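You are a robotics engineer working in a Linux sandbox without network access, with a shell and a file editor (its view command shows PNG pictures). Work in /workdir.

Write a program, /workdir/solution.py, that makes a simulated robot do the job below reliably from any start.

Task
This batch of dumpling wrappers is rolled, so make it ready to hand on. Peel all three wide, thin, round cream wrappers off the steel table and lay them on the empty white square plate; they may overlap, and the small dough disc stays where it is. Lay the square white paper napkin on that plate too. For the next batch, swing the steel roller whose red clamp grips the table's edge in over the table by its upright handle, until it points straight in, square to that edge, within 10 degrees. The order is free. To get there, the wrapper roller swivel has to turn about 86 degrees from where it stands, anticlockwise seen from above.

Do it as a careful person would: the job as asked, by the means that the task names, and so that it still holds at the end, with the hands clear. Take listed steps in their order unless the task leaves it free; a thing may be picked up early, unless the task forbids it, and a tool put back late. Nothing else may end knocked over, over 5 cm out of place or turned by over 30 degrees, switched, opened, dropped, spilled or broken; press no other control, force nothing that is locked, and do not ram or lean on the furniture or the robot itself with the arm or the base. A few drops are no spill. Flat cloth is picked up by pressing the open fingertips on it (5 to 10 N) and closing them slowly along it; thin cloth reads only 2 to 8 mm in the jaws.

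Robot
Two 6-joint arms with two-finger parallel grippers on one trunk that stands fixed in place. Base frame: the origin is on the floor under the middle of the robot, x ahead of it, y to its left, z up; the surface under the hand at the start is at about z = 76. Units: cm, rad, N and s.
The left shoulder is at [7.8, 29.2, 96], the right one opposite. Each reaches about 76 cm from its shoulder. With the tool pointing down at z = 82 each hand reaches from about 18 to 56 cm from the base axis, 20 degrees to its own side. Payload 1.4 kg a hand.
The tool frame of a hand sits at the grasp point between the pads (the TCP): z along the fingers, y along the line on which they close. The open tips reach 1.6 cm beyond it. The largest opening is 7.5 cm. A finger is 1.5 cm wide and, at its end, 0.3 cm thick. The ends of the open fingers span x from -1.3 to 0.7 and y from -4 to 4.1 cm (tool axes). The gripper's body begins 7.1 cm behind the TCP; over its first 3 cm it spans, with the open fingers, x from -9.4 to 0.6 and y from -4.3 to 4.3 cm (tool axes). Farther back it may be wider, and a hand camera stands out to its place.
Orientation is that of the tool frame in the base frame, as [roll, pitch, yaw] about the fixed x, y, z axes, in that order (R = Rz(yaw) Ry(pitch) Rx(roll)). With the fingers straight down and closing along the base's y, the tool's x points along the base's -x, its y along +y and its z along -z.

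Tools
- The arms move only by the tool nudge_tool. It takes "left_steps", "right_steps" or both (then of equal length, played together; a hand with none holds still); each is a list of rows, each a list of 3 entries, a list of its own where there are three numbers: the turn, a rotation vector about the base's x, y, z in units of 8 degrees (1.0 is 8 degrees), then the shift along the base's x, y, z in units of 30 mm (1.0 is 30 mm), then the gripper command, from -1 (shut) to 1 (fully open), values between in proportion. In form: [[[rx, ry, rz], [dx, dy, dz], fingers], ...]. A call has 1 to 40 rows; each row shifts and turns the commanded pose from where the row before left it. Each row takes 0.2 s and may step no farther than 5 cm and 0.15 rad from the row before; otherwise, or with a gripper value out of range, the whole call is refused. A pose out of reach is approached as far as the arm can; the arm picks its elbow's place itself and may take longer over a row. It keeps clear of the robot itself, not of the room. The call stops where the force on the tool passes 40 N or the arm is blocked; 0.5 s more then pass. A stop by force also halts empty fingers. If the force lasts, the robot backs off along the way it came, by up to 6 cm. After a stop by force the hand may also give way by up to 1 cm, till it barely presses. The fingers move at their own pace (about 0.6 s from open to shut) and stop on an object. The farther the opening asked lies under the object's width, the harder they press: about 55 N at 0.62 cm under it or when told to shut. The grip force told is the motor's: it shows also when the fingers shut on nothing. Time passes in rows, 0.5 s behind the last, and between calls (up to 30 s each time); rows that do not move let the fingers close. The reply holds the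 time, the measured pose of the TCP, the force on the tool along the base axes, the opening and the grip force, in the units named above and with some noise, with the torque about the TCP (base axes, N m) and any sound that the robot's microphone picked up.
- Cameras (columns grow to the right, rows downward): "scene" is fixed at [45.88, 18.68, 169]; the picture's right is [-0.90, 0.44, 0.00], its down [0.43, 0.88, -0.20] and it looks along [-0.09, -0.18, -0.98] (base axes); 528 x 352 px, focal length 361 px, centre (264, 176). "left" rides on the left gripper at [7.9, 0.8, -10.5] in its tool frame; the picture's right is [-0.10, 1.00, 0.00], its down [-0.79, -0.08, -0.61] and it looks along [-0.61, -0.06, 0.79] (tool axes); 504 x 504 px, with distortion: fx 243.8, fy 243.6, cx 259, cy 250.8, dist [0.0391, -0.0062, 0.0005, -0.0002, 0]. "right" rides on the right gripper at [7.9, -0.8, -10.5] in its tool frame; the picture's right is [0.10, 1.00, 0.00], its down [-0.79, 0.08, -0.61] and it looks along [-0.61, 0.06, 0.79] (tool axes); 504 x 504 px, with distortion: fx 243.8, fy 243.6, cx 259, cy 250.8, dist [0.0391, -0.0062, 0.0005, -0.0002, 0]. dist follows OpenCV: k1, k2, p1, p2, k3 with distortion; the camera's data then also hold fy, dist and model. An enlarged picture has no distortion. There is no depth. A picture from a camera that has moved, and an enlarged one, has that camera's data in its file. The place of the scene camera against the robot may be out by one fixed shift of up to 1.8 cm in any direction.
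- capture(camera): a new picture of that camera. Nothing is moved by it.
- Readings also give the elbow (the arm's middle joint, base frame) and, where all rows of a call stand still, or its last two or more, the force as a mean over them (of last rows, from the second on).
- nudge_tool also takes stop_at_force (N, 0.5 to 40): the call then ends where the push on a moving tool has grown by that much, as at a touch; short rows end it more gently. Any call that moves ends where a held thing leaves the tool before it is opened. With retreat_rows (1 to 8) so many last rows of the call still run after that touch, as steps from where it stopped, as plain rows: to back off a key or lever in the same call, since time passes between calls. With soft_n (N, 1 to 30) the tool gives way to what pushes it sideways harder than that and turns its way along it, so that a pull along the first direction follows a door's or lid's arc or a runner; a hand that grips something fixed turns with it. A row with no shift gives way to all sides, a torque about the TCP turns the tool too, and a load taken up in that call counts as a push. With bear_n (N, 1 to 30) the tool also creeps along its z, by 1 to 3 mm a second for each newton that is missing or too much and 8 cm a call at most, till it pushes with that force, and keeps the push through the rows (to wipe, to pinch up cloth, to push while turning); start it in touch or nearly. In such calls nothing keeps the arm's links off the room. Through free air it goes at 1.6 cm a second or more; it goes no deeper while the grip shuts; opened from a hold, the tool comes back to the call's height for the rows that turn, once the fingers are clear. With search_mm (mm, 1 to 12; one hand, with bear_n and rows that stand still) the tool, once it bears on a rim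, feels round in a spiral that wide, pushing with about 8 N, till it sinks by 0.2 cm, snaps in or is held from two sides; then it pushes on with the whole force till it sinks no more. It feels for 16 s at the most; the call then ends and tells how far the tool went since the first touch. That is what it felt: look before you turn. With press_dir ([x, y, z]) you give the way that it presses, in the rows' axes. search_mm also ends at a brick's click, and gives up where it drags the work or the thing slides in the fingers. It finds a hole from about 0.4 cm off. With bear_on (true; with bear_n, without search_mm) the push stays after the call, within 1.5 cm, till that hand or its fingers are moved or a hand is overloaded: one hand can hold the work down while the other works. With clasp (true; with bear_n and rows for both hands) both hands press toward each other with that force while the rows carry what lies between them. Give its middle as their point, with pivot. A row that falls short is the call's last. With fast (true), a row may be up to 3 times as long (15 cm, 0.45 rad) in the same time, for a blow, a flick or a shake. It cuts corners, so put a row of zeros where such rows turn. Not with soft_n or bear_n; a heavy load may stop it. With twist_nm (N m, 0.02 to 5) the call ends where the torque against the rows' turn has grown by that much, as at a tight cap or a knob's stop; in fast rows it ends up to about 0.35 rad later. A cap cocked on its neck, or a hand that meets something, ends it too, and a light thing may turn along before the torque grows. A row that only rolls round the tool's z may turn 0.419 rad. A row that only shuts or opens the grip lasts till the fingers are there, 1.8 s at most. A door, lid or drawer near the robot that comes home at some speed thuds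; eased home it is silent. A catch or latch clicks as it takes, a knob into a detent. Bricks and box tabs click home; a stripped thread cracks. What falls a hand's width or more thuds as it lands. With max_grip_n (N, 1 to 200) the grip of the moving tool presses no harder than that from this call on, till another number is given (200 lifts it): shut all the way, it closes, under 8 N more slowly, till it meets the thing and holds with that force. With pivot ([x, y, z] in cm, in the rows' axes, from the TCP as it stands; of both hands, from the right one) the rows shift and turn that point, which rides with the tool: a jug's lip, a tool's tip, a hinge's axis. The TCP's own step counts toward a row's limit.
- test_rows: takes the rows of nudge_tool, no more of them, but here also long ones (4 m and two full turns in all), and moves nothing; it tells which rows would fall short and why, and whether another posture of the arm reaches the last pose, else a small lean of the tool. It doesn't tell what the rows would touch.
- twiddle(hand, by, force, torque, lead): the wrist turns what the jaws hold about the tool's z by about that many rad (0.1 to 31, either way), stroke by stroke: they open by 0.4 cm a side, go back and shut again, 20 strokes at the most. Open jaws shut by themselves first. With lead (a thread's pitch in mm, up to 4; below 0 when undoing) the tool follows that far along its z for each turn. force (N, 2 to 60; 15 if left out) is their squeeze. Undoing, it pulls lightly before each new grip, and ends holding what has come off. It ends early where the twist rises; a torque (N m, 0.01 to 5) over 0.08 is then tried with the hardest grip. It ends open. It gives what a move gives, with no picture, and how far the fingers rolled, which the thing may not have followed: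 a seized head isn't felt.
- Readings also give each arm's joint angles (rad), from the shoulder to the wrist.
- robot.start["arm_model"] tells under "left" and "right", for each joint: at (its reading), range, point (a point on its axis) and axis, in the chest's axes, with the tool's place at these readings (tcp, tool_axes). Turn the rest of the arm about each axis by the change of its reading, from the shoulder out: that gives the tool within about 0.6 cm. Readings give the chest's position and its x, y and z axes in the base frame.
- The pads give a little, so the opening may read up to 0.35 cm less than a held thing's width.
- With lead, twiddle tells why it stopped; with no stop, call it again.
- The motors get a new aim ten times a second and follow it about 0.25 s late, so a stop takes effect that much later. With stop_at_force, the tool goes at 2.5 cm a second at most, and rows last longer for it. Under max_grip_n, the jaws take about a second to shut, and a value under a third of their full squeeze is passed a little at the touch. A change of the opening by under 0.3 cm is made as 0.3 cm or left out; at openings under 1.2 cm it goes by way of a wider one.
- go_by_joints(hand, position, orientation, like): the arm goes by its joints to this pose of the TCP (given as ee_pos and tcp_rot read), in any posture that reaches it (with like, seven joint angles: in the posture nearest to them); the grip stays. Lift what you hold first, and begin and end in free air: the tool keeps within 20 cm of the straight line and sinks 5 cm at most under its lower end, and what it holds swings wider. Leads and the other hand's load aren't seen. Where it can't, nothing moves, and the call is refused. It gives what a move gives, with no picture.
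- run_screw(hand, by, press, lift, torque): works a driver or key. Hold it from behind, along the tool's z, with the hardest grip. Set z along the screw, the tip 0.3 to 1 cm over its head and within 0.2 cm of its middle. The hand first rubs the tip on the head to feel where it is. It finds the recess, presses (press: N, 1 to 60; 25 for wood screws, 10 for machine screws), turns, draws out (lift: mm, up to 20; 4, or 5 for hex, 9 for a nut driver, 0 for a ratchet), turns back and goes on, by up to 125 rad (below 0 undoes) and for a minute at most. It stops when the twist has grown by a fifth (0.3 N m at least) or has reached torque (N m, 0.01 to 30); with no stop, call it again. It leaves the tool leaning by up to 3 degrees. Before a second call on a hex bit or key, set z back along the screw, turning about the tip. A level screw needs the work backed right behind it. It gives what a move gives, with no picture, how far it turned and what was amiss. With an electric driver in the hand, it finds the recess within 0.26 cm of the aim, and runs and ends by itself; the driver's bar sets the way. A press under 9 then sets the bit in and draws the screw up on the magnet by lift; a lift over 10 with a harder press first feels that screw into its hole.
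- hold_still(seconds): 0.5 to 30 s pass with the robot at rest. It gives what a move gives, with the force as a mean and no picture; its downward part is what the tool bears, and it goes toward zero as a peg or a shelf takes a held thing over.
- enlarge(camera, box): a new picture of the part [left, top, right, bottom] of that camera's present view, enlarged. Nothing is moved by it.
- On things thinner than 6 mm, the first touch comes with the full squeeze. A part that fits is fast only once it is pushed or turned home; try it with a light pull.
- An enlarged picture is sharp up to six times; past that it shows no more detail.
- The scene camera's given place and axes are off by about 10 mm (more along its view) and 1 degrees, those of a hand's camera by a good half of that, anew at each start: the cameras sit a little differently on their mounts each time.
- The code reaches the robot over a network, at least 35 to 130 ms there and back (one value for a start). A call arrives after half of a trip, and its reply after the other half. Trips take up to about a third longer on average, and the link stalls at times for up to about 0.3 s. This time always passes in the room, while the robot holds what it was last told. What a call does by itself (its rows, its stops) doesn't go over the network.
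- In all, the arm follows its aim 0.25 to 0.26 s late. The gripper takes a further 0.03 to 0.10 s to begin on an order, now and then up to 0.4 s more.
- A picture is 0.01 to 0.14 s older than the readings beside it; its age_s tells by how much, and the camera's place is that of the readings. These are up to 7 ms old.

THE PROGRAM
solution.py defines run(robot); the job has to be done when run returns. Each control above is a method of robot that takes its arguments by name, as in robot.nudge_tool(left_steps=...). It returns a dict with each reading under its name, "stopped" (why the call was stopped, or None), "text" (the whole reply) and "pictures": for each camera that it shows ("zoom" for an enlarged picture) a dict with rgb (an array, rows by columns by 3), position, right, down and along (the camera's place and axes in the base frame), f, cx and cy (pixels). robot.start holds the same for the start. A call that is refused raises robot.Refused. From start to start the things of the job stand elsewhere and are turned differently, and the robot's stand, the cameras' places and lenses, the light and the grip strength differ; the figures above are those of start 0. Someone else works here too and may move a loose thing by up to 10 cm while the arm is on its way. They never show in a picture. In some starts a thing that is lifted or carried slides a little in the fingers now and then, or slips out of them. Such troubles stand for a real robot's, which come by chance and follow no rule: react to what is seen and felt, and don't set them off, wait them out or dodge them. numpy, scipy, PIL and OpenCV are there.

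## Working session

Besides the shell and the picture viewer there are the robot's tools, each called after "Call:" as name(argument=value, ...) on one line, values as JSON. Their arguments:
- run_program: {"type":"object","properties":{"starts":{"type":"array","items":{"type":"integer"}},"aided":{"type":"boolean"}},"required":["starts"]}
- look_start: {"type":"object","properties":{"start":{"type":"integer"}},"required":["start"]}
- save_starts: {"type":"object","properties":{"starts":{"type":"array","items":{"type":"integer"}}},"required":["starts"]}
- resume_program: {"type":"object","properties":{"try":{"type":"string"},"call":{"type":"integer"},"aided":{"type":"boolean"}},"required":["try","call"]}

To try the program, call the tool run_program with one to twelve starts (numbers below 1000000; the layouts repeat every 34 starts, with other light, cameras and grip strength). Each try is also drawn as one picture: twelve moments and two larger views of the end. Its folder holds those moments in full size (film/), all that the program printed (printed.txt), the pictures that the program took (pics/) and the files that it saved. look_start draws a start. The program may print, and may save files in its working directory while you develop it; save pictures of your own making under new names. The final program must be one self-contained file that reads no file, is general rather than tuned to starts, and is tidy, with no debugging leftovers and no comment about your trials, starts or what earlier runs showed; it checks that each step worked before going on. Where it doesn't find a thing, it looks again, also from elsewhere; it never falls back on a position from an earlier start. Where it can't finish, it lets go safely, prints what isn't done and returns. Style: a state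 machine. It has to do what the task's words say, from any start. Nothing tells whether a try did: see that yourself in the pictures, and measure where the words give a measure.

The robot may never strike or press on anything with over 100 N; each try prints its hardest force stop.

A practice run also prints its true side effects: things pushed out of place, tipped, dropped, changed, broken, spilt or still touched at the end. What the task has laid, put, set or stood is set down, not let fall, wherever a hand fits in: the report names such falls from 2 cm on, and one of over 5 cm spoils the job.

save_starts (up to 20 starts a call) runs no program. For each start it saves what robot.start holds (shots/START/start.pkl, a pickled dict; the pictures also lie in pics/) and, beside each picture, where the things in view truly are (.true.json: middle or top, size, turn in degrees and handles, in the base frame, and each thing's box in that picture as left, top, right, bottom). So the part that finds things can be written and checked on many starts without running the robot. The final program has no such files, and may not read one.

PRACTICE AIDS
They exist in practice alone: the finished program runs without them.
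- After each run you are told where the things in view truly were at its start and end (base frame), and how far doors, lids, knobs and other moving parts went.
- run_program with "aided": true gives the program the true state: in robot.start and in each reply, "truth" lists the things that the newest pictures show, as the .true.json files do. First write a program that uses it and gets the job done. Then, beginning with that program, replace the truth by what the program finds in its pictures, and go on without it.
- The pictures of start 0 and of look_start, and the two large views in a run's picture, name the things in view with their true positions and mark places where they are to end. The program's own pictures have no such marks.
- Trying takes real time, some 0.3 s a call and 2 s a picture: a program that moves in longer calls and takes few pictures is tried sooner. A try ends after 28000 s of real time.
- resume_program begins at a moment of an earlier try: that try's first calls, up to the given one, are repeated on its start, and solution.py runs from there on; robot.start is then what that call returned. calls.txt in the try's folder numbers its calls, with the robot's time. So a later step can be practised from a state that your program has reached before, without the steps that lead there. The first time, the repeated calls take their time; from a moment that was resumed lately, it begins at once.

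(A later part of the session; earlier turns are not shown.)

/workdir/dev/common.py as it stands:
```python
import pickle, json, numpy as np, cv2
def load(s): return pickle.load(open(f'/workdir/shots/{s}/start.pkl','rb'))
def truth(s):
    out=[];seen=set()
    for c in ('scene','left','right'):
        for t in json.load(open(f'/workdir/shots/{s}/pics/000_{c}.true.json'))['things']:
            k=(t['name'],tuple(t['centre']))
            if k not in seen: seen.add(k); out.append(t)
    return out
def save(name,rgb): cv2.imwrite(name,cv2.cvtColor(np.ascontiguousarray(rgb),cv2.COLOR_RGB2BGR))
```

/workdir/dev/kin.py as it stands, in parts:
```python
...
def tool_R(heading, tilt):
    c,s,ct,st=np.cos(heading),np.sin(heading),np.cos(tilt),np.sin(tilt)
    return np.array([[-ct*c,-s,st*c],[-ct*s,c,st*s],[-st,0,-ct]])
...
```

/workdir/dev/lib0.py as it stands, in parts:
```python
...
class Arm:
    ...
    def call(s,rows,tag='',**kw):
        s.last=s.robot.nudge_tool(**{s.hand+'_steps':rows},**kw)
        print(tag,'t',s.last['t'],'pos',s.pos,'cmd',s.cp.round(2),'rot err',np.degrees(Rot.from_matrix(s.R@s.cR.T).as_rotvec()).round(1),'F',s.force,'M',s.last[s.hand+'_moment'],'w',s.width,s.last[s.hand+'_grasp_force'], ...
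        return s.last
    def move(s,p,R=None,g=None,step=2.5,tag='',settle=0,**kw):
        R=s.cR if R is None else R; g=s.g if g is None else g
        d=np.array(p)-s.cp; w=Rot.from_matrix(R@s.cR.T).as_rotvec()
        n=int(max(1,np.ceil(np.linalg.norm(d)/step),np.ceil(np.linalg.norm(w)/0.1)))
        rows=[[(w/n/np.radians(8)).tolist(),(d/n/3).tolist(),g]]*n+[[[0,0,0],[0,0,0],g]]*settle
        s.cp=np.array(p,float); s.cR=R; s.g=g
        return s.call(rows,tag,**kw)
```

Call:
run_program(starts=[0], aided=true)

```text
start 0: the program ran to its end; ended at 27 s after 15 calls; force stops 0; side effects: none; picture: runs/003_start0/film.png
truly, at the start (base frame, cm): finished dumpling wrapper middle [59.0, 31.0, 76.1], its own corners [[56.2, 33.9, 76.1], [56.2, 28.3, 76.1], [61.9, 28.0, 76.1], [61.8, 33.7, 76.1]], 100% lying open; plate of wrappers middle [46.2, 14.0, 77.0], turned -4.0 degrees; finished dumpling wrapper middle [47.0, 31.0, 76.1], its own corners [[44.1, 33.9, 76.1], [44.2, 28.2, 76.1], [50.0, 28.0, 76.1], [49.9, 33.9, 76.1]], 100% lying open; finished dumpling wrapper middle [65.0, 19.0, 76.1], its own corners [[62.2, 22.0, 76.1], [61.9, 16.1, 76.1], [68.1, 16.5, 76.1], [68.0, 21.8, 76.1]], 100% lying open; paper napkin middle [65.0, 2.0, 76.1], its own corners [[58.9, 5.5, 76.0], [60.9, -3.7, 76.0], [70.5, -1.9, 76.0], [68.7, 7.4, 76.1]], 100% lying open; wrapper roller swivel middle [37.6, -12.1, 78.1], turned to 0.0 degrees (shut 0.0, open 360.0); wrapper roller middle [39.0, -25.6, 78.0], turned to 0.0 degrees (shut 0.0, open 360.0); wrapper roller handle middle [40.8, -38.0, 81.7], turned to -0.0 degrees (shut 0.0, open 30.0); dough disc middle [45.0, -4.0, 76.5]; dough piece middle [70.2, -17.9, 77.2]; dough piece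 middle [71.5, -15.3, 77.3]; dough piece middle [72.9, 9.9, 77.2]; dough piece middle [75.8, -16.7, 77.1]; dough piece middle [74.9, -11.8, 77.2]; dough piece middle [77.2, -22.4, 77.2]; dough piece middle [77.9, -18.8, 77.1]
truly, at the end (base frame, cm): finished dumpling wrapper middle [59.0, 31.0, 76.1], its own corners [[56.2, 33.9, 76.1], [56.2, 28.3, 76.1], [61.9, 28.0, 76.1], [61.8, 33.7, 76.1]], 100% lying open; plate of wrappers middle [46.2, 14.0, 77.0], turned -4.0 degrees; finished dumpling wrapper middle [43.4, 15.1, 77.2], its own corners [[40.1, 17.0, 77.2], [41.3, 12.2, 76.9], [46.9, 13.9, 76.9], [45.8, 17.5, 76.9]], 88% lying open; finished dumpling wrapper middle [65.0, 19.0, 76.1], its own corners [[62.2, 22.0, 76.1], [61.9, 16.1, 76.1], [68.1, 16.5, 76.1], [68.0, 21.8, 76.1]], 100% lying open; paper napkin middle [65.0, 2.0, 76.1], its own corners [[58.9, 5.5, 76.0], [60.9, -3.7, 76.0], [70.5, -1.9, 76.0], [68.7, 7.4, 76.1]], 100% lying open; wrapper roller swivel middle [37.6, -12.1, 78.1], turned to 0.0 degrees (shut 0.0, open 360.0); wrapper roller middle [39.0, -25.6, 78.0], turned to 0.0 degrees (shut 0.0, open 360.0); wrapper roller handle middle [40.8, -38.0, 81.7], turned to -0.0 degrees (shut 0.0, open 30.0); dough disc middle [45.0, -4.0, 76.5]; dough piece middle [70.2, -17.9, 77.2]; dough piece middle [71.5, -15.3, 77.3]; dough piece middle [75.8, -16.7, 77.1]; dough piece middle [74.9, -11.8, 77.2]; dough piece middle [77.2, -22.4, 77.2]; dough piece middle [72.9, 9.9, 77.2]; dough piece middle [77.9, -18.8, 77.1]
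truly, parts that move: wrapper roller swivel turns from 0 (shut) to 360 (open) degrees: 0 at the start, 0 to 0 on the way, 0 at the end; wrapper roller turns from 0 (shut) to 360 (open) degrees: 0 at the start, 0 to 0 on the way, 0 at the end; wrapper roller handle turns from 0 (shut) to 30 (open) degrees: -0 at the start, -0 to -0 on the way, -0 at the end
76.1]], 'top_z': 76.1, 'own_corners': [[56.2, 33.9, 76.1], [56.2, 28.3, 76.1], [61.9, 28.0, 76.1], [61.8, 33.7, 76.1]], 'lies_open': 1.0}, {'name': 'finished dumpling wrapper', 'centre': [47.5, 31.0, 79.0], 'corners': [[51.6, 30.9, 80.2], [51.6, 31.4, 80.4], [43.7, 31.7, 79.6], [43.6, 30.3, 80.5]], 'top_z': 81.0, 'own_corners': [[44.5, 32.0, 78.4], [45.0, 29.8, 78.4], [50.6, 30.5, 78.0], [50.1, 32.0, 77.9]], 'lies_open': 0.34}, {'name': 'finished dumpling wrapper', 'centre': [65.0, 19.0, 76.1], 'corners': [[68.8, 17.4, 76.1], [67.0, 22.5, 76.1], [61.5, 21.1, 76.1], [62.9, 15.4, 76.1]], 'top_z': 76.1, 'own_corners': [[62.2, 22.0, 76.1], [61.9, 16.1, 76.1], [68.1, 16.5, 76.1], [68.0, 21.8, 76.1]], 'lies_open': 1.0}]
carry t 21.1 pos [43.53 16.12 80.99] cmd [46.   16.   84.05] rot err [ 0.   0.3 -0.4] F [ 0.7  0.1 -0.5] M [-0.04, -0.03, -0.04] w 0.26 55.1 stop None []
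lower t 22.3 pos [43.68 16.06 80.99] cmd [46. 16. 77.] rot err [-0.2 -0.1 -0.3] F [ 0.   0.2 -0.3] M [0.01, 0.01, -0.02] w 0.26 54.5 stop stopped in row 3 (left hand): the force on the tool changed by as much as was asked; the commanded pose now lies on the row's line, as far along as the tool got []
open t 23.9 pos [43.67 16.02 80.99] cmd [43.68 16.06 80.99] rot err [-0.3 -0.1 -0. ] F [ 1.4 -0.3  0.3] M [-0.03, 0.0, 0.0] w 3.77 0.1 stop None []
up t 25.3 pos [41.47 16.08 88.31] cmd [41.68 16.06 88.99] rot err [-0.1  0.8 -0. ] F [ 0.5  1.2 -1.7] M [-0.04, -0.07, -0.05] w 3.77 0.2 stop None []
[{'name': 'finished dumpling wrapper', 'centre': [59.0, 31.0, 76.1], 'corners': [[62.9, 30.5, 76.1], [59.5, 35.0, 76.1], [55.0, 31.5, 76.1], [59.1, 26.9, 76.1]], 'top_z': 76.1, 'own_corners': [[56.2, 33.9, 76.1], [56.2, 28.3, 76.1], [61.9, 28.0, 76.1], [61.8, 33.7, 76.1]], 'lies_open': 1.0}, {'name': 'finished dumpling wrapper', 'centre': [43.4, 15.1, 77.2], 'corners': [[47.2, 15.6, 78.1], [42.8, 18.4, 76.9], [39.1, 14.6, 77.6], [43.8, 11.8, 76.9]], 'top_z': 78.3, 'own_corners': [[40.1, 17.0, 77.2], [41.3, 12.2, 76.9], [46.9, 13.9, 76.9], [45.8, 17.5, 76.9]], 'lies_open': 0.88}, {'name': 'finished dumpling wrapper', 'centre': [65.0, 19.0, 76.1], 'corners': [[68.8, 17.4, 76.1], [67.0, 22.5, 76.1], [61.5, 21.1, 76.1], [62.9, 15.4, 76.1]], 'top_z': 76.1, 'own_corners': [[62.2, 22.0, 76.1], [61.9, 16.1, 76.1], [68.1, 16.5, 76.1], [68.0, 21.8, 76.1]], 'lies_open': 1.0}]
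up t 26.7 pos [35.39 14.85 94.74] cmd [35. 15. 95.] rot err [-0.5 -0.1 -0.1] F [ 2.2  0.1 -0.1] M [-0.06, -0.03, -0.05] w 3.77 0.1 stop None []
```

```bash
cd /workdir; ls -R runs/003_start0 | head -50; cut -c1-330 runs/003_start0/printed.txt | grep -v '^right\|^chest\|elbow\|^\[{'; cat runs/003_start0/calls.txt | cut -c1-200
```

```text
runs/003_start0:
calls.txt
film
film.png
pics
printed.txt
solution.py

runs/003_start0/film:
00_0s.png
01_0s.png
02_6s.png
03_6s.png
04_16s.png
05_16s.png
06_21s.png
07_21s.png
08_27s.png
09_27s.png
10_27s.png
11_27s.png

runs/003_start0/pics:
000_left.json
000_left.png
000_right.json
000_right.png
000_scene.json
000_scene.png
012_zoom.json
012_zoom.png
<class 'list'> 16
above t 2.0 pos [40.06 31.09 91.78] cmd [40. 31. 92.] rot err [0.1 0.3 0.5] F [7.2 0.  1.5] M [0.08, 0.05, 0.04] w 7.49 0.1 stop None []
t: 2.0
left_ee_pos: [40.06, 31.09, 91.78]
left_tcp_rot: [3.14, 0.344, -3.134]
left_force: [7.2, 0.0, 1.5]
left_moment: [0.08, 0.05, 0.04]
left_grip_width: 7.49
left_grasp_force: 0.1
left_joint angles: [-0.031, 0.14, 0.0, 1.922, 0.737, 1.564, -0.024]
left joints allow a turn about the tool's z of: [2.094, -2.094]
still t 3.2 pos [40.06 31.13 91.77] cmd [40. 31. 92.] rot err [0.1 0.4 0.5] F [ 3.1 -0.4  1. ] M [0.04, 0.0, 0.04] w 7.49 0.1 stop None []
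still t 4.4 pos [40.06 31.13 91.77] cmd [40. 31. 92.] rot err [0.1 0.4 0.5] F [ 3.4 -0.4  0.9] M [0.05, 0.05, 0.07] w 7.49 0.0 stop None []
above2 t 6.2 pos [46.63 31.1  80.94] cmd [47. 31. 81.] rot err [ 0.1  0.3 -0.1] F [-6.7  0.2  1.7] M [0.03, 0.14, -0.05] w 4.9 0.1 stop None []
down t 8.9 pos [47.09 31.18 77.78] cmd [47. 31. 76.] rot err [ 0.2 -0.3  0.1] F [ 0.3  0.9 -1.6] M [0.02, -0.04, 0.0] w 4.9 0.0 stop stopped in row 11 (left hand): the force on the tool changed by as much as was asked; the commanded pose now lies on the row's line, as far along as the tool got []
t: 8.9
left_ee_pos: [47.09, 31.18, 77.78]
left_tcp_rot: [3.138, 0.354, -3.141]
left_force: [0.3, 0.9, -1.6]
left_moment: [0.02, -0.04, 0.0]
left_grip_width: 4.9
left_grasp_force: 0.0
left_joint angles: [-0.028, 0.613, 0.0, 1.871, 0.304, 1.564, -0.026]
left joints allow a turn about the tool's z of: [2.094, -2.094]
stopped in row 11 (left hand): the force on the tool changed by as much as was asked; the commanded pose now lies on the row's line, as far along as the tool got
bear t 10.3 pos [47.3  31.14 77.28] cmd [47. 31. 76.] rot err [ 0.2 -0.3  0.1] F [-3.8  0.4  2.7] M [0.01, 0.03, -0.01] w 4.9 0.0 stop None []
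t: 10.3
left_ee_pos: [47.3, 31.14, 77.28]
left_tcp_rot: [3.138, 0.354, -3.141]
left_force: [-3.8, 0.4, 2.7]
left_mean force: [-4.76, 0.15, 1.75]
left_moment: [0.01, 0.03, -0.01]
left_grip_width: 4.9
left_grasp_force: 0.0
left_joint angles: [-0.028, 0.632, 0.0, 1.866, 0.291, 1.564, -0.026]
left joints allow a turn about the tool's z of: [2.094, -2.094]
close t 15.6 pos [50.82 31.09 77.05] cmd [47. 31. 76.] rot err [-0.1 -5.6 -0.1] F [-3.  -0.4  9.2] M [-0.02, -0.04, 0.0] w 0.29 55.4 stop None []
t: 15.6
left_ee_pos: [50.82, 31.09, 77.05]
left_tcp_rot: [-3.14, 0.447, 3.14]
left_force: [-3.0, -0.4, 9.2]
left_mean force: [-5.38, 0.12, 7.7]
left_moment: [-0.02, -0.04, 0.0]
left_grip_width: 0.29
left_grasp_force: 55.4
left_joint angles: [-0.028, 0.688, 0.0, 1.798, 0.209, 1.557, -0.026]
left joints allow a turn about the tool's z of: [2.094, -2.094]
lift t 17.4 pos [49.04 31.02 77.27] cmd [50.82 31.09 80.05] rot err [-0.2 -1.3 -0.2] F [ 2.1 -0.9 -2.1] M [0.0, -0.05, -0.04] w 0.26 54.7 stop None []
lift t 18.8 pos [47.99 31.01 80.52] cmd [50.82 31.09 84.05] rot err [-0.2  0.8 -0.2] F [ 1.6  0.2 -3.7] M [-0.03, -0.02, -0.02] w 0.26 55.1 stop None []
carry t 21.1 pos [43.53 16.12 80.99] cmd [46.   16.   84.05] rot err [ 0.   0.3 -0.4] F [ 0.7  0.1 -0.5] M [-0.04, -0.03, -0.04] w 0.26 55.1 stop None []
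lower t 22.3 pos [43.68 16.06 80.99] cmd [46. 16. 77.] rot err [-0.2 -0.1 -0.3] F [ 0.   0.2 -0.3] M [0.01, 0.01, -0.02] w 0.26 54.5 stop stopped in row 3 (left hand): the force on the tool changed by as much as was asked; the commanded pose now lies on the row's line, as far along as the tool got []
open t 23.9 pos [43.67 16.02 80.99] cmd [43.68 16.06 80.99] rot err [-0.3 -0.1 -0. ] F [ 1.4 -0.3  0.3] M [-0.03, 0.0, 0.0] w 3.77 0.1 stop None []
up t 25.3 pos [41.47 16.08 88.31] cmd [41.68 16.06 88.99] rot err [-0.1  0.8 -0. ] F [ 0.5  1.2 -1.7] M [-0.04, -0.07, -0.05] w 3.77 0.2 stop None []
up t 26.7 pos [35.39 14.85 94.74] cmd [35. 15. 95.] rot err [-0.5 -0.1 -0.1] F [ 2.2  0.1 -0.1] M [-0.06, -0.03, -0.05] w 3.77 0.1 stop None []
1 2.0 s nudge_tool
2 3.2 s nudge_tool
3 4.4 s nudge_tool
4 6.2 s nudge_tool
5 8.9 s nudge_tool
6 10.3 s nudge_tool
7 15.6 s nudge_tool
8 17.4 s nudge_tool
9 18.8 s nudge_tool
10 18.9 s enlarge
11 21.1 s nudge_tool
12 22.3 s nudge_tool
13 23.9 s nudge_tool
14 25.3 s nudge_tool
15 26.7 s nudge_tool
```

View /workdir/runs/003_start0/film.png

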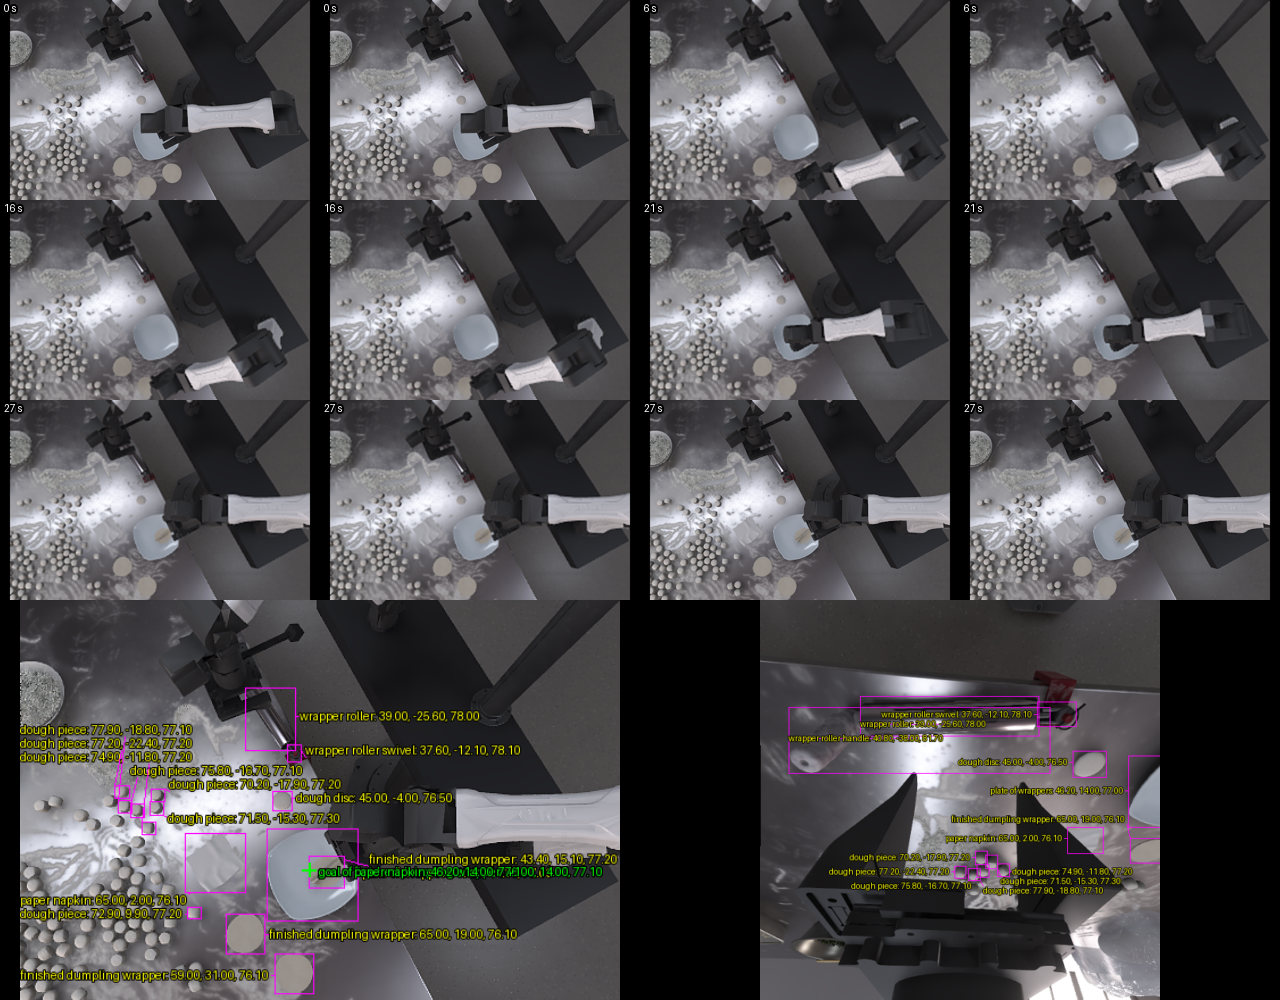

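```bash
cd /workdir/dev && cat > e2.py <<'E'
Z=[0,0,0]
def things(robot,name):
    r=robot.capture(camera='scene')
    return [t for t in r['truth'] if name in t['name']]
def brief(ts): return [(t['centre'],t.get('lies_open'),t.get('top_z')) for t in ts]
def tilt_for(p,sh):
    r=np.hypot(p[0]-sh[0],p[1]-sh[1])
    return float(np.radians(np.clip(np.interp(r,[49,57.5,61.5,65.5,67.5],[0,20,30,40,45])+3,15,46))), float(np.arctan2(p[1]-sh[1],p[0]-sh[0]))
def gcmd(w): return w/7.5*2-1
def sync(L): L.cp=L.pos; L.cR=L.R
def pinch(robot,L,p,w,F,dest,name):
    th,hd=tilt_for(p,(6,30)); R=tool_R(hd,th); print('=====',name,p,'tilt',np.degrees(th),'w',w,'F',F)
    sync(L); L.move([L.cp[0],L.cp[1],88],tag='up',g=1)
    u=np.array([np.cos(hd),np.sin(hd),0])
    L.move(np.array([p[0],p[1],86])-u*5,R,tag='look',settle=1); robot.capture(camera='left')
    L.move([p[0],p[1],80],R,g=gcmd(w),tag='above')
    for z in (78.5,78,77.5,77,76.5,76): L.move([p[0],p[1],z],step=0.3,tag='down')
    robot.capture(camera='left')
    L.call([[Z,Z,L.g]]*5,tag='bear',bear_n=F,press_dir=[0,0,-1])
    L.call([[Z,Z,g] for g in np.linspace(L.g,-1,10)]+[[Z,Z,-1]]*2,tag='close',bear_n=F,press_dir=[0,0,-1]); L.g=-1
    robot.capture(camera='left')
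    sync(L); L.move(L.cp+[0,0,7],step=1,tag='lift'); robot.capture(camera='left')
    print(brief(things(robot,name)))
    th,hd=tilt_for(dest,(6,30)); R=tool_R(hd,th)
    sync(L); L.move([dest[0],dest[1],84],R,tag='carry'); 
    L.move([dest[0],dest[1],79.3],step=0.7,tag='lower'); robot.capture(camera='left')
    L.call([[Z,Z,g] for g in np.linspace(-1,gcmd(w+1),6)],tag='open'); L.g=gcmd(w+1)
    L.move(L.cp+[0,0,7],step=1,tag='up'); L.move(L.cp-[6,0,-2],g=1); robot.capture(camera='left')
    print(brief(things(robot,name)))
def run(robot):
    L=Arm(robot,'left'); T=robot.start['truth']
    W=sorted([t['centre'] for t in T if 'dumpling' in t['name']]); N=[t['centre'] for t in T if 'napkin' in t['name']][0]
    P=np.array([t['centre'] for t in T if 'plate' in t['name']][0])
    pinch(robot,L,W[0],2.5,7,P+[-2.5,2.5,0],'dumpling')
    pinch(robot,L,W[1],3.5,7,P+[2.5,2.5,0],'dumpling')
    pinch(robot,L,np.array(W[2])-[1.5,0,0],3,7,P+[1,-2.5,0],'dumpling')
    pinch(robot,L,np.array(N)+[-3,1.4,0],4,7,P+[-3,-2,0],'napkin')
    sync(L); L.move([30,25,98],tool_R(0,0))
    r=robot.capture(camera='scene'); c=[t for t in r['truth'] if 'plate' in t['name']][0]['box']
    robot.enlarge(camera='scene',box=[c[0]-10,c[1]-10,c[2]+10,c[3]+10])
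E
cat kin.py lib0.py e2.py > ../solution.py
```

```text
(no output)
```

Call:
run_program(starts=[2], aided=true)

```text
start 2: the program crashed; ended at 137 s after 102 calls; force stops 0; side effects: none; picture: runs/004_start2/film.png
truly, at the start (base frame, cm): finished dumpling wrapper middle [64.0, 31.0, 76.1], its own corners [[61.2, 33.9, 76.1], [61.2, 28.3, 76.1], [66.9, 28.0, 76.1], [66.8, 33.7, 76.1]], 100% lying open; plate of wrappers middle [49.7, 14.9, 77.0], turned -165.0 degrees; finished dumpling wrapper middle [52.0, 31.0, 76.1], its own corners [[49.1, 33.9, 76.1], [49.2, 28.2, 76.1], [55.0, 28.0, 76.1], [54.9, 33.9, 76.1]], 100% lying open; finished dumpling wrapper middle [70.0, 19.0, 76.1], its own corners [[67.2, 22.0, 76.1], [66.9, 16.1, 76.1], [73.1, 16.5, 76.1], [73.0, 21.8, 76.1]], 100% lying open; paper napkin middle [70.0, 2.0, 76.1], its own corners [[63.9, 5.5, 76.0], [65.9, -3.7, 76.0], [75.5, -1.9, 76.0], [73.7, 7.4, 76.1]], 100% lying open; wrapper roller swivel middle [42.6, -12.1, 78.1], turned to 0.0 degrees (shut 0.0, open 360.0); wrapper roller middle [44.0, -25.6, 78.0], turned to 0.0 degrees (shut 0.0, open 360.0); wrapper roller handle middle [45.8, -38.0, 81.7], turned to -0.0 degrees (shut 0.0, open 30.0); dough disc middle [50.0, -4.0, 76.5]
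truly, at the end (base frame, cm): finished dumpling wrapper middle [51.3, 15.2, 77.2], its own corners [[49.6, 18.1, 77.3], [48.0, 13.5, 76.9], [53.5, 12.3, 76.9], [54.7, 16.8, 77.1]], 93% lying open; plate of wrappers middle [49.6, 14.1, 77.0], turned -157.0 degrees; finished dumpling wrapper middle [47.8, 16.7, 77.0], its own corners [[44.8, 15.9, 76.9], [45.0, 16.0, 77.1], [50.8, 15.6, 77.0], [50.6, 15.7, 76.9]], 62% lying open; finished dumpling wrapper middle [50.7, 10.5, 77.2], its own corners [[48.5, 13.7, 77.1], [47.2, 8.6, 77.0], [53.3, 7.6, 77.4], [53.8, 12.3, 77.0]], 100% lying open; paper napkin middle [47.7, 11.8, 77.9], its own corners [[42.9, 15.8, 77.9], [43.4, 6.9, 78.0], [53.0, 8.1, 77.4], [50.8, 16.9, 78.1]], 91% lying open; wrapper roller swivel middle [42.6, -12.1, 78.1], turned to 0.0 degrees (shut 0.0, open 360.0); wrapper roller middle [44.0, -25.6, 78.0], turned to 0.0 degrees (shut 0.0, open 360.0); wrapper roller handle middle [45.8, -38.0, 81.7], turned to -0.0 degrees (shut 0.0, open 30.0); dough disc middle [50.0, -4.0, 76.5]
truly, parts that move: wrapper roller swivel turns from 0 (shut) to 360 (open) degrees: 0 at the start, 0 to 0 on the way, 0 at the end; wrapper roller turns from 0 (shut) to 360 (open) degrees: 0 at the start, 0 to 0 on the way, 0 at the end; wrapper roller handle turns from 0 (shut) to 30 (open) degrees: -0 at the start, -0 to -0 on the way, -0 at the end
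08, 0.03] w 4.0 0.1 stop None []
down t 104.6 pos [67.18  2.89 79.11] cmd [67.   3.4 77.5] rot err [-0.6 -1.3  0.4] F [ 1.5 -0.8  2.3] M [-0.01, 0.08, 0.01] w 4.0 0.1 stop None []
down t 105.6 pos [67.14  2.87 78.57] cmd [67.   3.4 77. ] rot err [-0.6 -1.3  0.4] F [ 5.5 -2.   1. ] M [0.05, 0.13, 0.06] w 4.0 0.1 stop None []
down t 106.6 pos [67.16  2.88 78.02] cmd [67.   3.4 76.5] rot err [-0.5 -1.3  0.4] F [-6.6  2.2  3. ] M [-0.01, 0.07, 0.01] w 4.0 0.1 stop None []
down t 107.6 pos [67.22  2.84 77.7 ] cmd [67.   3.4 76. ] rot err [-0.7 -1.6  0.3] F [-2.1  0.4  2.9] M [-0.01, 0.04, 0.03] w 4.0 0.0 stop None []
bear t 109.2 pos [67.71  2.69 77.58] cmd [67.   3.4 76. ] rot err [-1.3 -3.1  0.4] F [-2.3 -0.1  5. ] M [0.13, 0.32, 0.05] w 4.0 0.0 stop None []
close t 122.6 pos [69.63  2.16 77.3 ] cmd [67.   3.4 76. ] rot err [-2.8 -8.2  0.4] F [-3.8  1.1 10.6] M [0.36, 0.76, -0.04] w 0.15 12.7 stop None []
lift t 124.6 pos [67.54  3.09 77.75] cmd [69.63  2.16 84.3 ] rot err [2.4 5.6 0. ] F [ 2.9 -0.8 -1.4] M [-0.01, -0.09, -0.02] w 0.15 12.4 stop None []
[([69.7, 1.4, 76.4], 0.9, 77.6)]
carry t 127.4 pos [46.22 12.96 83.66] cmd [46.7 12.9 84. ] rot err [0.4 1.7 0.1] F [ 7.5 -3.2 -1.1] M [-0.01, -0.02, 0.0] w 0.15 12.6 stop None []
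lower t 129.3 pos [46.35 12.9  80.02] cmd [46.7 12.9 79.3] rot err [0.  0.7 0.1] F [ 0.1 -0.7  3.3] M [0.04, 0.06, -0.02] w 0.15 12.3 stop None []
open t 131.4 pos [46.13 13.04 79.71] cmd [46.7 12.9 79.3] rot err [0.2 1.4 0.1] F [-3.9  1.3  1.3] M [0.01, -0.03, 0.01] w 5.02 0.1 stop None []
up t 133.4 pos [45.94 13.14 85.56] cmd [46.7 12.9 86.3] rot err [0.8 2.7 0.1] F [ 0.2 -0.2 -2.7] M [0.01, -0.06, 0.06] w 5.02 0.1 stop None []
 t 134.5 pos [40.2  13.04 88.04] cmd [40.7 12.9 88.3] rot err [ 0.2  2.4 -0.1] F [ 6.2 -2.3 -0.3] M [0.01, 0.13, -0.07] w 7.5 0.0 stop None []
[([47.7, 11.8, 77.9], 0.91, 78.8)]
 t 136.8 pos [30.04 24.93 98.13] cmd [30. 25. 98.] rot err [ 0.4 -0.6 -0.2] F [-3.2 -0.4 -3. ] M [0.01, -0.07, 0.04] w 7.5 0.1 stop None []
Traceback (most recent call last):
  File "solution.py", line 94, in run
    r=robot.capture(camera='scene'); c=[t for t in r['truth'] if 'plate' in t['name']][0]['box']
                                       ~~~~~~~~~~~~~~~~~~~~~~~~~~~~~~~~~~~~~~~~~~~~~~~~~~^^^^^^^
KeyError: 'box'
```

```bash
cd /workdir; grep -v '^up\|^look\|^ t\|^above' runs/004_start2/printed.txt | sed 's/ stop None \[\]//; s/rot err/re/; s/  */ /g' | cut -c1-170 | head -62; ls runs/004_start2/pics | grep png | tr '\n' ' '
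cat > dev/mont.py <<'E'
import sys,cv2,numpy as np,glob,os
def mont(files,out,cols=4,size=378):
    ims=[]
    for f in files:
        im=cv2.imread(f) if isinstance(f,str) else f[1]; h,w=im.shape[:2]; k=size/max(h,w); im=cv2.resize(im,(int(w*k),int(h*k)),interpolation=cv2.INTER_AREA)
        c=np.zeros((size,size,3),np.uint8); c[:im.shape[0],:im.shape[1]]=im
        cv2.putText(c,(f.split('/')[-3][-10:]+' '+os.path.basename(f)[:-4]) if isinstance(f,str) else f[0],(3,14),0,0.45,(0,255,255),1); ims.append(c)
    while len(ims)%cols: ims.append(np.zeros_like(ims[0]))
    cv2.imwrite(out,np.vstack([np.hstack(ims[i:i+cols]) for i in range(0,len(ims),cols)]))
if __name__=='__main__': mont(sys.argv[3:],'/workdir/dev/v.png',int(sys.argv[1]),int(sys.argv[2]))
E
python3 dev/mont.py 6 260 $(ls runs/004_start2/pics/*left.png | tail -n +2)
```

```text
===== dumpling [52.0, 31.0, 76.1] tilt 14.999999999999998 w 2.5 F 7
down t 8.2 pos [52.32 30.97 79.26] cmd [52. 31. 78.5] re [ 0.3 -0.6 0.2] F [1.5 0.2 1.6] M [0.06, 0.05, 0.03] w 2.48 0.1
down t 9.2 pos [52.34 30.96 78.76] cmd [52. 31. 78.] re [ 0.3 -0.7 0.2] F [-0.1 -0.4 1.3] M [0.03, 0.01, 0.0] w 2.48 0.1
down t 10.1 pos [52.29 30.94 78.13] cmd [52. 31. 77.5] re [ 0.3 -0.4 0.2] F [-4.5 -1. 1. ] M [0.04, 0.0, 0.02] w 2.48 0.0
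down t 11.1 pos [52.4 30.92 77.79] cmd [52. 31. 77.] re [ 0.3 -0.5 0.1] F [-2.6 -1. 2.1] M [0.04, 0.01, -0.05] w 2.48 0.1
down t 12.1 pos [52.61 30.95 77.74] cmd [52. 31. 76.5] re [ 0.3 -1.1 0.2] F [-0.1 0.6 3. ] M [0.03, 0.05, 0.0] w 2.48 0.1
down t 13.1 pos [52.83 30.93 77.73] cmd [52. 31. 76.] re [ 0.2 -1.6 0.2] F [ 0.5 -0.6 5. ] M [-0.02, 0.06, 0.01] w 2.48 0.0
bear t 14.8 pos [53.22 30.97 77.66] cmd [52. 31. 76.] re [ 0.3 -2.5 0.2] F [-3.4 -0.5 7.4] M [-0.03, 0.08, 0.01] w 2.48 0.0
close t 19.1 pos [54.21 30.88 77.63] cmd [52. 31. 76.] re [ 0.1 -4.7 0. ] F [-2.2 -0.1 9.3] M [0.0, 0.01, 0.05] w 0.19 59.1
lift t 21.2 pos [51.7 30.9 80.49] cmd [54.21 30.88 84.63] re [-0.1 5.8 0.1] F [-0.6 -0.3 -3. ] M [0.0, -0.09, 0.03] w 0.19 59.1
[([64.0, 31.0, 76.1], 1.0, 76.1), ([51.3, 30.6, 77.8], 0.55, 79.7), ([70.0, 19.0, 76.1], 1.0, 76.1)]
carry t 23.1 pos [47.55 17.49 84.31] cmd [47.2 17.4 84. ] re [-0.3 -0.6 0.3] F [-1.6 1.6 -1.2] M [-0.1, -0.09, 0.12] w 0.19 59.3
lower t 25.1 pos [47.8 17.41 80.91] cmd [47.2 17.4 79.3] re [-0.6 -1.7 0.4] F [ 0.2 -0.2 3. ] M [-0.04, 0.09, 0.1] w 0.19 59.0
open t 26.9 pos [47.79 17.4 80.92] cmd [47.2 17.4 79.3] re [-0.6 -1.7 0.2] F [-1. 0.7 2.1] M [0.01, 0.08, -0.01] w 3.56 0.0
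[([64.0, 31.0, 76.1], 1.0, 76.1), ([47.9, 18.8, 77.1], 0.61, 78.2), ([70.0, 19.0, 76.1], 1.0, 76.1)]
===== dumpling [64.0, 31.0, 76.1] tilt 24.271550122731764 w 3.5 F 7
down t 36.6 pos [64.13 31.03 79.68] cmd [64. 31. 78.5] re [ 0.5 -1.4 -0. ] F [-6.4 0. 1.4] M [0.0, 0.02, -0.01] w 3.5 0.0
down t 37.5 pos [64.17 30.92 79. ] cmd [64. 31. 78.] re [ 0.5 -1.2 -0.1] F [-1.5 0.4 0. ] M [0.02, 0.05, -0.05] w 3.5 0.0
down t 38.5 pos [64.25 30.97 78.79] cmd [64. 31. 77.5] re [ 0.5 -1.5 -0. ] F [1.2 0.4 1.3] M [0.02, 0.08, -0.01] w 3.5 0.0
down t 39.5 pos [64.26 30.97 78.29] cmd [64. 31. 77.] re [ 0.5 -1.5 -0. ] F [ 0.6 -0.3 1.8] M [0.0, 0.03, -0.01] w 3.5 0.2
down t 40.5 pos [64.31 30.98 77.83] cmd [64. 31. 76.5] re [ 0.5 -1.6 -0. ] F [ 2.5 -0.3 2.5] M [0.06, 0.04, -0.03] w 3.5 0.0
down t 41.5 pos [64.67 31. 77.81] cmd [64. 31. 76.] re [ 0.5 -2.5 0. ] F [3.3 0.2 2. ] M [0.02, 0.04, -0.03] w 3.5 0.1
bear t 43.1 pos [65.41 30.97 77.73] cmd [64. 31. 76.] re [ 0.5 -4.5 -0. ] F [3.4 0.3 4. ] M [-0.02, 0.04, -0.02] w 3.5 0.1
close t 52.5 pos [67.26 31.02 77.54] cmd [64. 31. 76.] re [ 0.6 -8.8 0. ] F [-6.5 -0.7 10.2] M [0.01, 0.05, 0.01] w 0.28 27.2
lift t 54.6 pos [63.65 31.03 78.05] cmd [67.26 31.02 84.54] re [-0.1 8.9 0.1] F [ 2. 0.4 -2.8] M [0.03, -0.07, -0.04] w 0.28 26.6
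[([63.4, 31.0, 76.4], 0.76, 77.7), ([47.9, 18.8, 77.1], 0.61, 78.2), ([70.0, 19.0, 76.1], 1.0, 76.1)]
carry t 56.9 pos [52.56 17.75 84.41] cmd [52.2 17.4 84. ] re [-0. -0.4 0.3] F [-2.8 0.7 -0.9] M [0.0, -0.1, 0.07] w 0.28 26.9
lower t 58.9 pos [52.66 17.55 81.07] cmd [52.2 17.4 79.3] re [-0.3 -1.5 0.3] F [1.5 0.7 2.1] M [0.06, 0.05, 0.01] w 0.28 26.7
open t 60.9 pos [52.58 17.47 80.85] cmd [52.2 17.4 79.3] re [-0.3 -1.5 0.1] F [-3. 0.6 0.4] M [0.03, 0.0, 0.02] w 4.53 0.1
[([51.4, 16.8, 77.3], 0.89, 78.0), ([47.9, 18.8, 77.1], 0.61, 78.0), ([70.0, 19.0, 76.1], 1.0, 76.1)]
===== dumpling [68.5 19. 76.1] tilt 37.90154427234549 w 3 F 7
down t 70.2 pos [68.67 18.72 79.82] cmd [68.5 19. 78.5] re [-0.2 -1.2 0.3] F [-0.8 -0.4 2.7] M [0.02, 0.05, 0.05] w 3.01 0.0
down t 71.2 pos [68.56 18.74 79.07] cmd [68.5 19. 78. ] re [-0.2 -0.8 0.3] F [-2.4 -0.3 2. ] M [0.0, 0.1, 0.05] w 3.01 0.0
down t 72.1 pos [68.77 18.73 78.9 ] cmd [68.5 19. 77.5] re [-0.2 -1.2 0.4] F [ 1.6 -0.2 2.7] M [0.02, 0.1, 0.07] w 3.01 0.0
down t 73.1 pos [68.67 18.72 78.28] cmd [68.5 19. 77. ] re [-0.2 -1. 0.2] F [-0.9 0.2 1.8] M [0.04, 0.03, 0.06] w 3.01 0.1
down t 74.1 pos [68.79 18.71 77.82] cmd [68.5 19. 76.5] re [-0.2 -1.3 0.3] F [ 1.2 -0.6 1.5] M [0.02, -0.01, 0.01] w 3.01 0.2
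down t 75.2 pos [68.92 18.71 77.79] cmd [68.5 19. 76. ] re [-0.3 -1.8 0.4] F [ 5.7 -2.2 1.5] M [0.02, 0.09, 0.06] w 3.01 0.0
bear t 76.8 pos [69.78 18.52 77.64] cmd [68.5 19. 76. ] re [-0.7 -4. 0.2] F [-4.8 0.6 4.6] M [0.05, 0.05, 0.04] w 3.01 0.1
close t 84.6 pos [72.17 18.26 77.38] cmd [68.5 19. 76. ] re [ -1.4 -10.1 0.3] F [-8.5 1.7 8.9] M [0.05, 0.2, 0.07] w 0.19 27.2
lift t 86.6 pos [69.12 18.85 77.81] cmd [72.17 18.26 84.38] re [1.4 7.8 0. ] F [-0.3 -0.1 -0.9] M [0.03, -0.06, 0.04] w 0.19 26.9
[([51.4, 16.8, 77.3], 0.89, 78.0), ([47.9, 18.9, 77.1], 0.61, 78.0), ([70.2, 18.3, 76.2], 0.95, 77.9)]
carry t 89.2 pos [50.08 12.59 83.25] cmd [50.7 12.4 84. ] re [0.7 2.4 0. ] F [-4.8 2.1 -1.6] M [-0.03, -0.07, 0.09] w 0.19 27.1
lower t 91.1 pos [50.31 12.42 80. ] cmd [50.7 12.4 79.3] re [0.3 1.3 0. ] F [-0.3 1.5 1.4] M [0.03, 0.07, 0.0] w 0.19 26.5
open t 93.2 pos [50.24 12.42 79.82] cmd [50.7 12.4 79.3] re [0.3 1.4 0. ] F [-2.3 1.2 2.1] M [-0.02, -0.01, -0.06] w 4.0 0.0
[([51.1, 16.6, 77.2], 0.94, 78.0), ([47.9, 18.9, 77.1], 0.61, 78.0), ([50.0, 12.0, 77.2], 0.98, 78.1)]
===== napkin [67. 3.4 76.1] tilt 45.61856674263921 w 4 F 7
down t 102.7 pos [67.08 2.91 79.91] cmd [67. 3.4 78.5] re [-0.5 -1.1 0.4] F [-9.1 3.1 2.9] M [0.02, 0.05, 0.05] w 4.0 0.1
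down t 103.7 pos [67.1 2.87 79.34] cmd [67. 3.4 78. ] re [-0.5 -1.1 0.4] F [ 7.3 -3.4 0.3] M [0.0, 0.08, 0.03] w 4.0 0.1
down t 104.6 pos [67.18 2.89 79.11] cmd [67. 3.4 77.5] re [-0.6 -1.3 0.4] F [ 1.5 -0.8 2.3] M [-0.01, 0.08, 0.01] w 4.0 0.1
down t 105.6 pos [67.14 2.87 78.57] cmd [67. 3.4 77. ] re [-0.6 -1.3 0.4] F [ 5.5 -2. 1. ] M [0.05, 0.13, 0.06] w 4.0 0.1
down t 106.6 pos [67.16 2.88 78.02] cmd [67. 3.4 76.5] re [-0.5 -1.3 0.4] F [-6.6 2.2 3. ] M [-0.01, 0.07, 0.01] w 4.0 0.1
down t 107.6 pos [67.22 2.84 77.7 ] cmd [67. 3.4 76. ] re [-0.7 -1.6 0.3] F [-2.1 0.4 2.9] M [-0.01, 0.04, 0.03] w 4.0 0.0
bear t 109.2 pos [67.71 2.69 77.58] cmd [67. 3.4 76. ] re [-1.3 -3.1 0.4] F [-2.3 -0.1 5. ] M [0.13, 0.32, 0.05] w 4.0 0.0
close t 122.6 pos [69.63 2.16 77.3 ] cmd [67. 3.4 76. ] re [-2.8 -8.2 0.4] F [-3.8 1.1 10.6] M [0.36, 0.76, -0.04] w 0.15 12.7
lift t 124.6 pos [67.54 3.09 77.75] cmd [69.63 2.16 84.3 ] re [2.4 5.6 0. ] F [ 2.9 -0.8 -1.4] M [-0.01, -0.09, -0.02] w 0.15 12.4
[([69.7, 1.4, 76.4], 0.9, 77.6)]
carry t 127.4 pos [46.22 12.96 83.66] cmd [46.7 12.9 84. ] re [0.4 1.7 0.1] F [ 7.5 -3.2 -1.1] M [-0.01, -0.02, 0.0] w 0.15 12.6
lower t 129.3 pos [46.35 12.9 80.02] cmd [46.7 12.9 79.3] re [0. 0.7 0.1] F [ 0.1 -0.7 3.3] M [0.04, 0.06, -0.02] w 0.15 12.3
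open t 131.4 pos [46.13 13.04 79.71] cmd [46.7 12.9 79.3] re [0.2 1.4 0.1] F [-3.9 1.3 1.3] M [0.01, -0.03, 0.01] w 5.02 0.1
[([47.7, 11.8, 77.9], 0.91, 78.8)]
Traceback (most recent call last):
000_left.png 000_right.png 000_scene.png 004_left.png 013_left.png 017_left.png 019_left.png 020_scene.png 023_left.png 028_left.png 029_scene.png 032_left.png 041_left.png 046_left.png 048_left.png 049_scene.png 052_left.png 057_left.png 058_scene.png 061_left.png 070_left.png 075_left.png 077_left.png 078_scene.png 081_left.png 086_left.png 087_scene.png 090_left.png 099_left.png 104_left.png 106_left.png 107_scene.png 110_left.png 115_left.png 116_scene.png 118_scene.png 
```

View /workdir/dev/v.png

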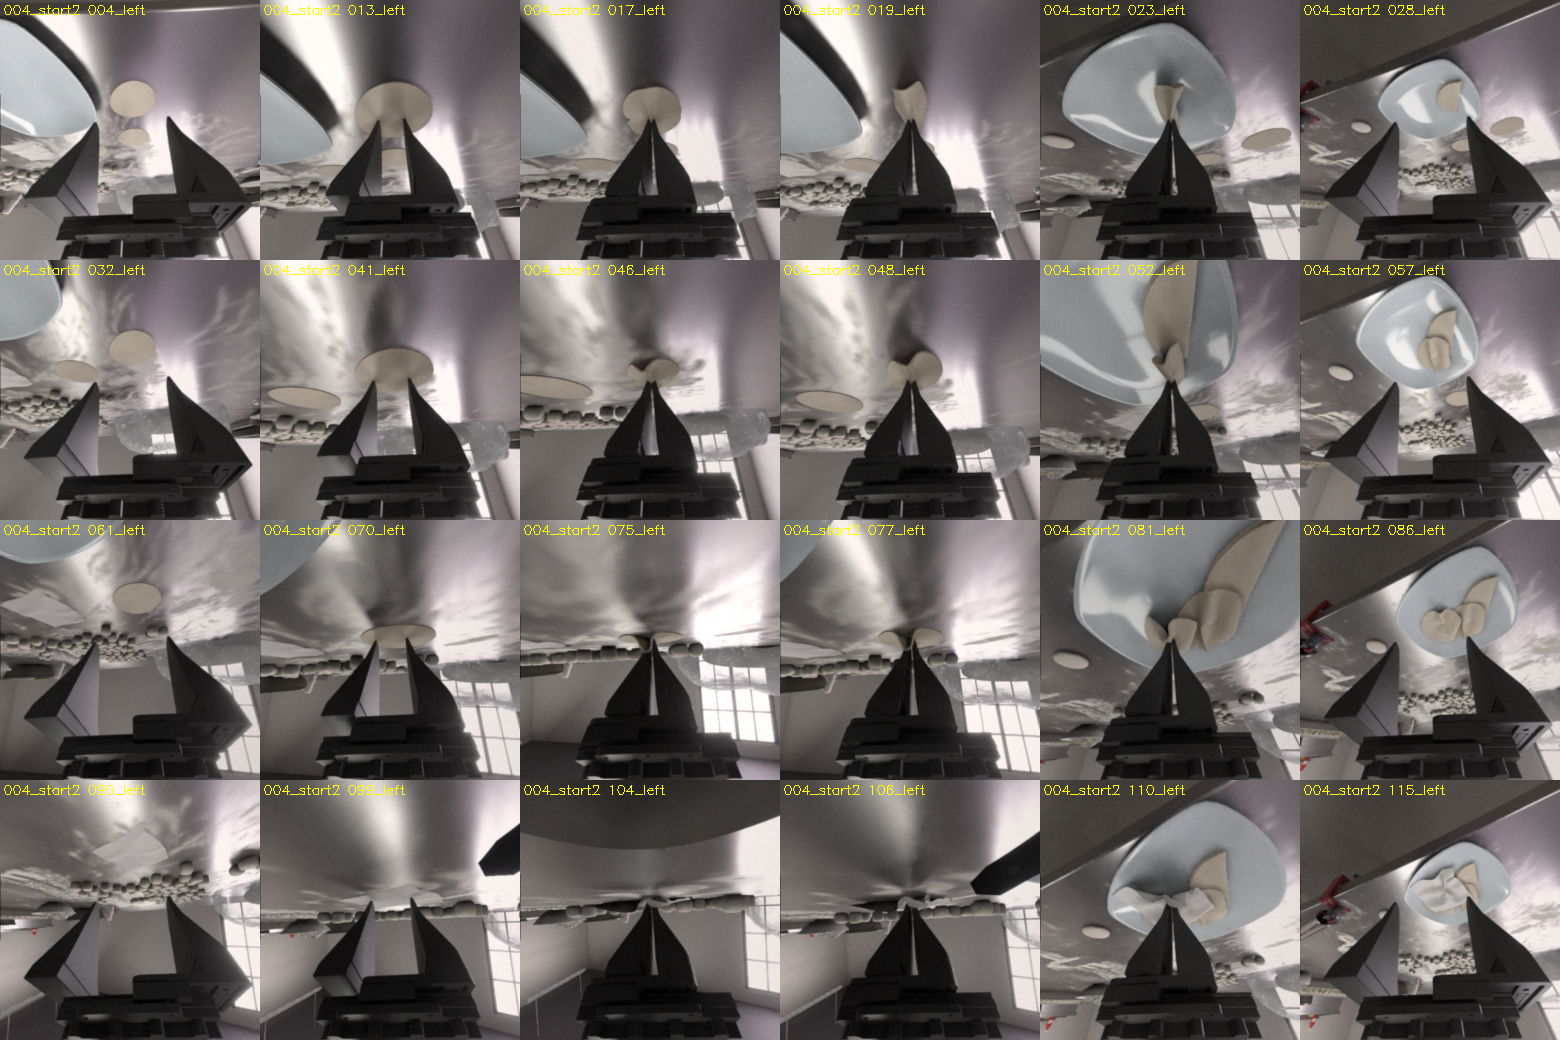

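```bash
cd /workdir
cd dev && python3 - <<'E'
s=open('lib0.py').read()
s=s.replace("        print(tag,'t'","        LOG.append(dict(tag=tag,hand=s.hand,cp=s.cp.copy(),cR=s.cR.copy(),r={k:v for k,v in s.last.items() if k not in('pictures','text')}))\n        print(tag,'t'")
s+='''
LOG=[]
Z=[0,0,0]
def cap(robot,cam,tag):
    r=robot.capture(camera=cam); LOG.append(dict(tag=tag,cam=cam,pic=r['pictures'][cam],r={k:v for k,v in r.items() if k not in('pictures','text')})); return r
def dump(robot):
    import pickle
    pickle.dump(dict(start=robot.start,log=LOG),open('log.pkl','wb'))
def gcmd(w): return w/7.5*2-1
def brief(ts): return [(t['centre'],t.get('lies_open'),t.get('top_z')) for t in ts]
def polar(hand,hd,r,z): return np.array([6+r*np.cos(hd),(30 if hand=='left' else -30)+r*np.sin(hd),z])
def to_polar(hand,p):
    d=np.array(p[:2])-[6,30 if hand=='left' else -30]; return np.arctan2(d[1],d[0]),np.hypot(*d)
'''
open('lib0.py','w').write(s)
E
cat > e3.py <<'E'
def run(robot):
    L=Arm(robot,'left'); Rr=Arm(robot,'right'); T=robot.start['truth']; d=np.radians
    L.move([L.cp[0],L.cp[1],max(98,L.cp[2])]); Rr.move([Rr.cp[0],Rr.cp[1],max(98,Rr.cp[2])])
    Rr.move(polar('right',d(-20),22,100),tool_R(d(-20),d(10)),step=4)
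    L.move(polar('left',d(10),20,100),tool_R(d(10),d(15)),step=4)
    r=cap(robot,'scene','scene'); pic=r['pictures']['scene']
    N=np.array([t['centre'] for t in T if 'napkin' in t['name']][0]); P=np.array([t['centre'] for t in T if 'plate' in t['name']][0])
    v=(N+P)/2-pic['position']; u=np.array([v@pic['right'],v@pic['down']])/(v@pic['along'])*pic['f']+[pic['cx'],pic['cy']]
    u=np.clip(u,[110,90],[418,262]).astype(int).tolist()
    z=robot.enlarge(camera='scene',box=[u[0]-110,u[1]-90,u[0]+110,u[1]+90]); LOG.append(dict(tag='zoom',cam='zoom',pic=z['pictures']['zoom'],r={}))
    for hd in (50,10,-30):
        L.move(polar('left',d(hd),38,103),tool_R(d(hd),d(20)),step=4,settle=1); cap(robot,'left','survey')
    for t in T:
        if 'dumpling' in t['name'] or 'napkin' in t['name'] or 'plate' in t['name']:
            hd,r=to_polar('left',t['centre']); th=float(np.interp(r,[45,55,70],[0,5,28]))
            z=92 if 'plate' in t['name'] else 88
            back=(z-76+10.5*np.cos(d(th))-7.9*np.sin(d(th)))*np.tan(d(th+17))-(7.9*np.cos(d(th))+10.5*np.sin(d(th)))
            rr=min(r-back,np.interp(th,[0,10,20,30],[44,49,53.5,58]))
            L.move(polar('left',hd,rr,z),tool_R(hd,d(th)),step=4,settle=1); cap(robot,'left','close '+t['name'])
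    piv=[t['pivot'] for t in T if 'swivel' in t['name']][0]; ax=[t['axis'] for t in T if t['name']=='wrapper roller'][0]
    H=np.array(piv)+27.2*np.array(ax)
    L.move([L.cp[0],L.cp[1],98]); 
    if piv[1]>5: A=L
    else: A=Rr; L.move(polar('left',d(10),20,100),tool_R(d(10),d(15)),step=4)
    hd,r=to_polar(A.hand,(H+piv)/2)
    A.move(polar(A.hand,hd,min(r-3,40),103),tool_R(hd,d(10)),step=4,settle=1); cap(robot,A.hand,'roller')
    hd,r=to_polar(A.hand,H)
    A.move(polar(A.hand,hd,r-7,92),tool_R(hd,d(30)),step=4,settle=1); cap(robot,A.hand,'handle')
    A.move(A.cp,g=-1,settle=5,tag='shut'); cap(robot,A.hand,'shut')
    dump(robot)
E
cat kin.py lib0.py e3.py > ../solution.py
```

```text
(no output)
```

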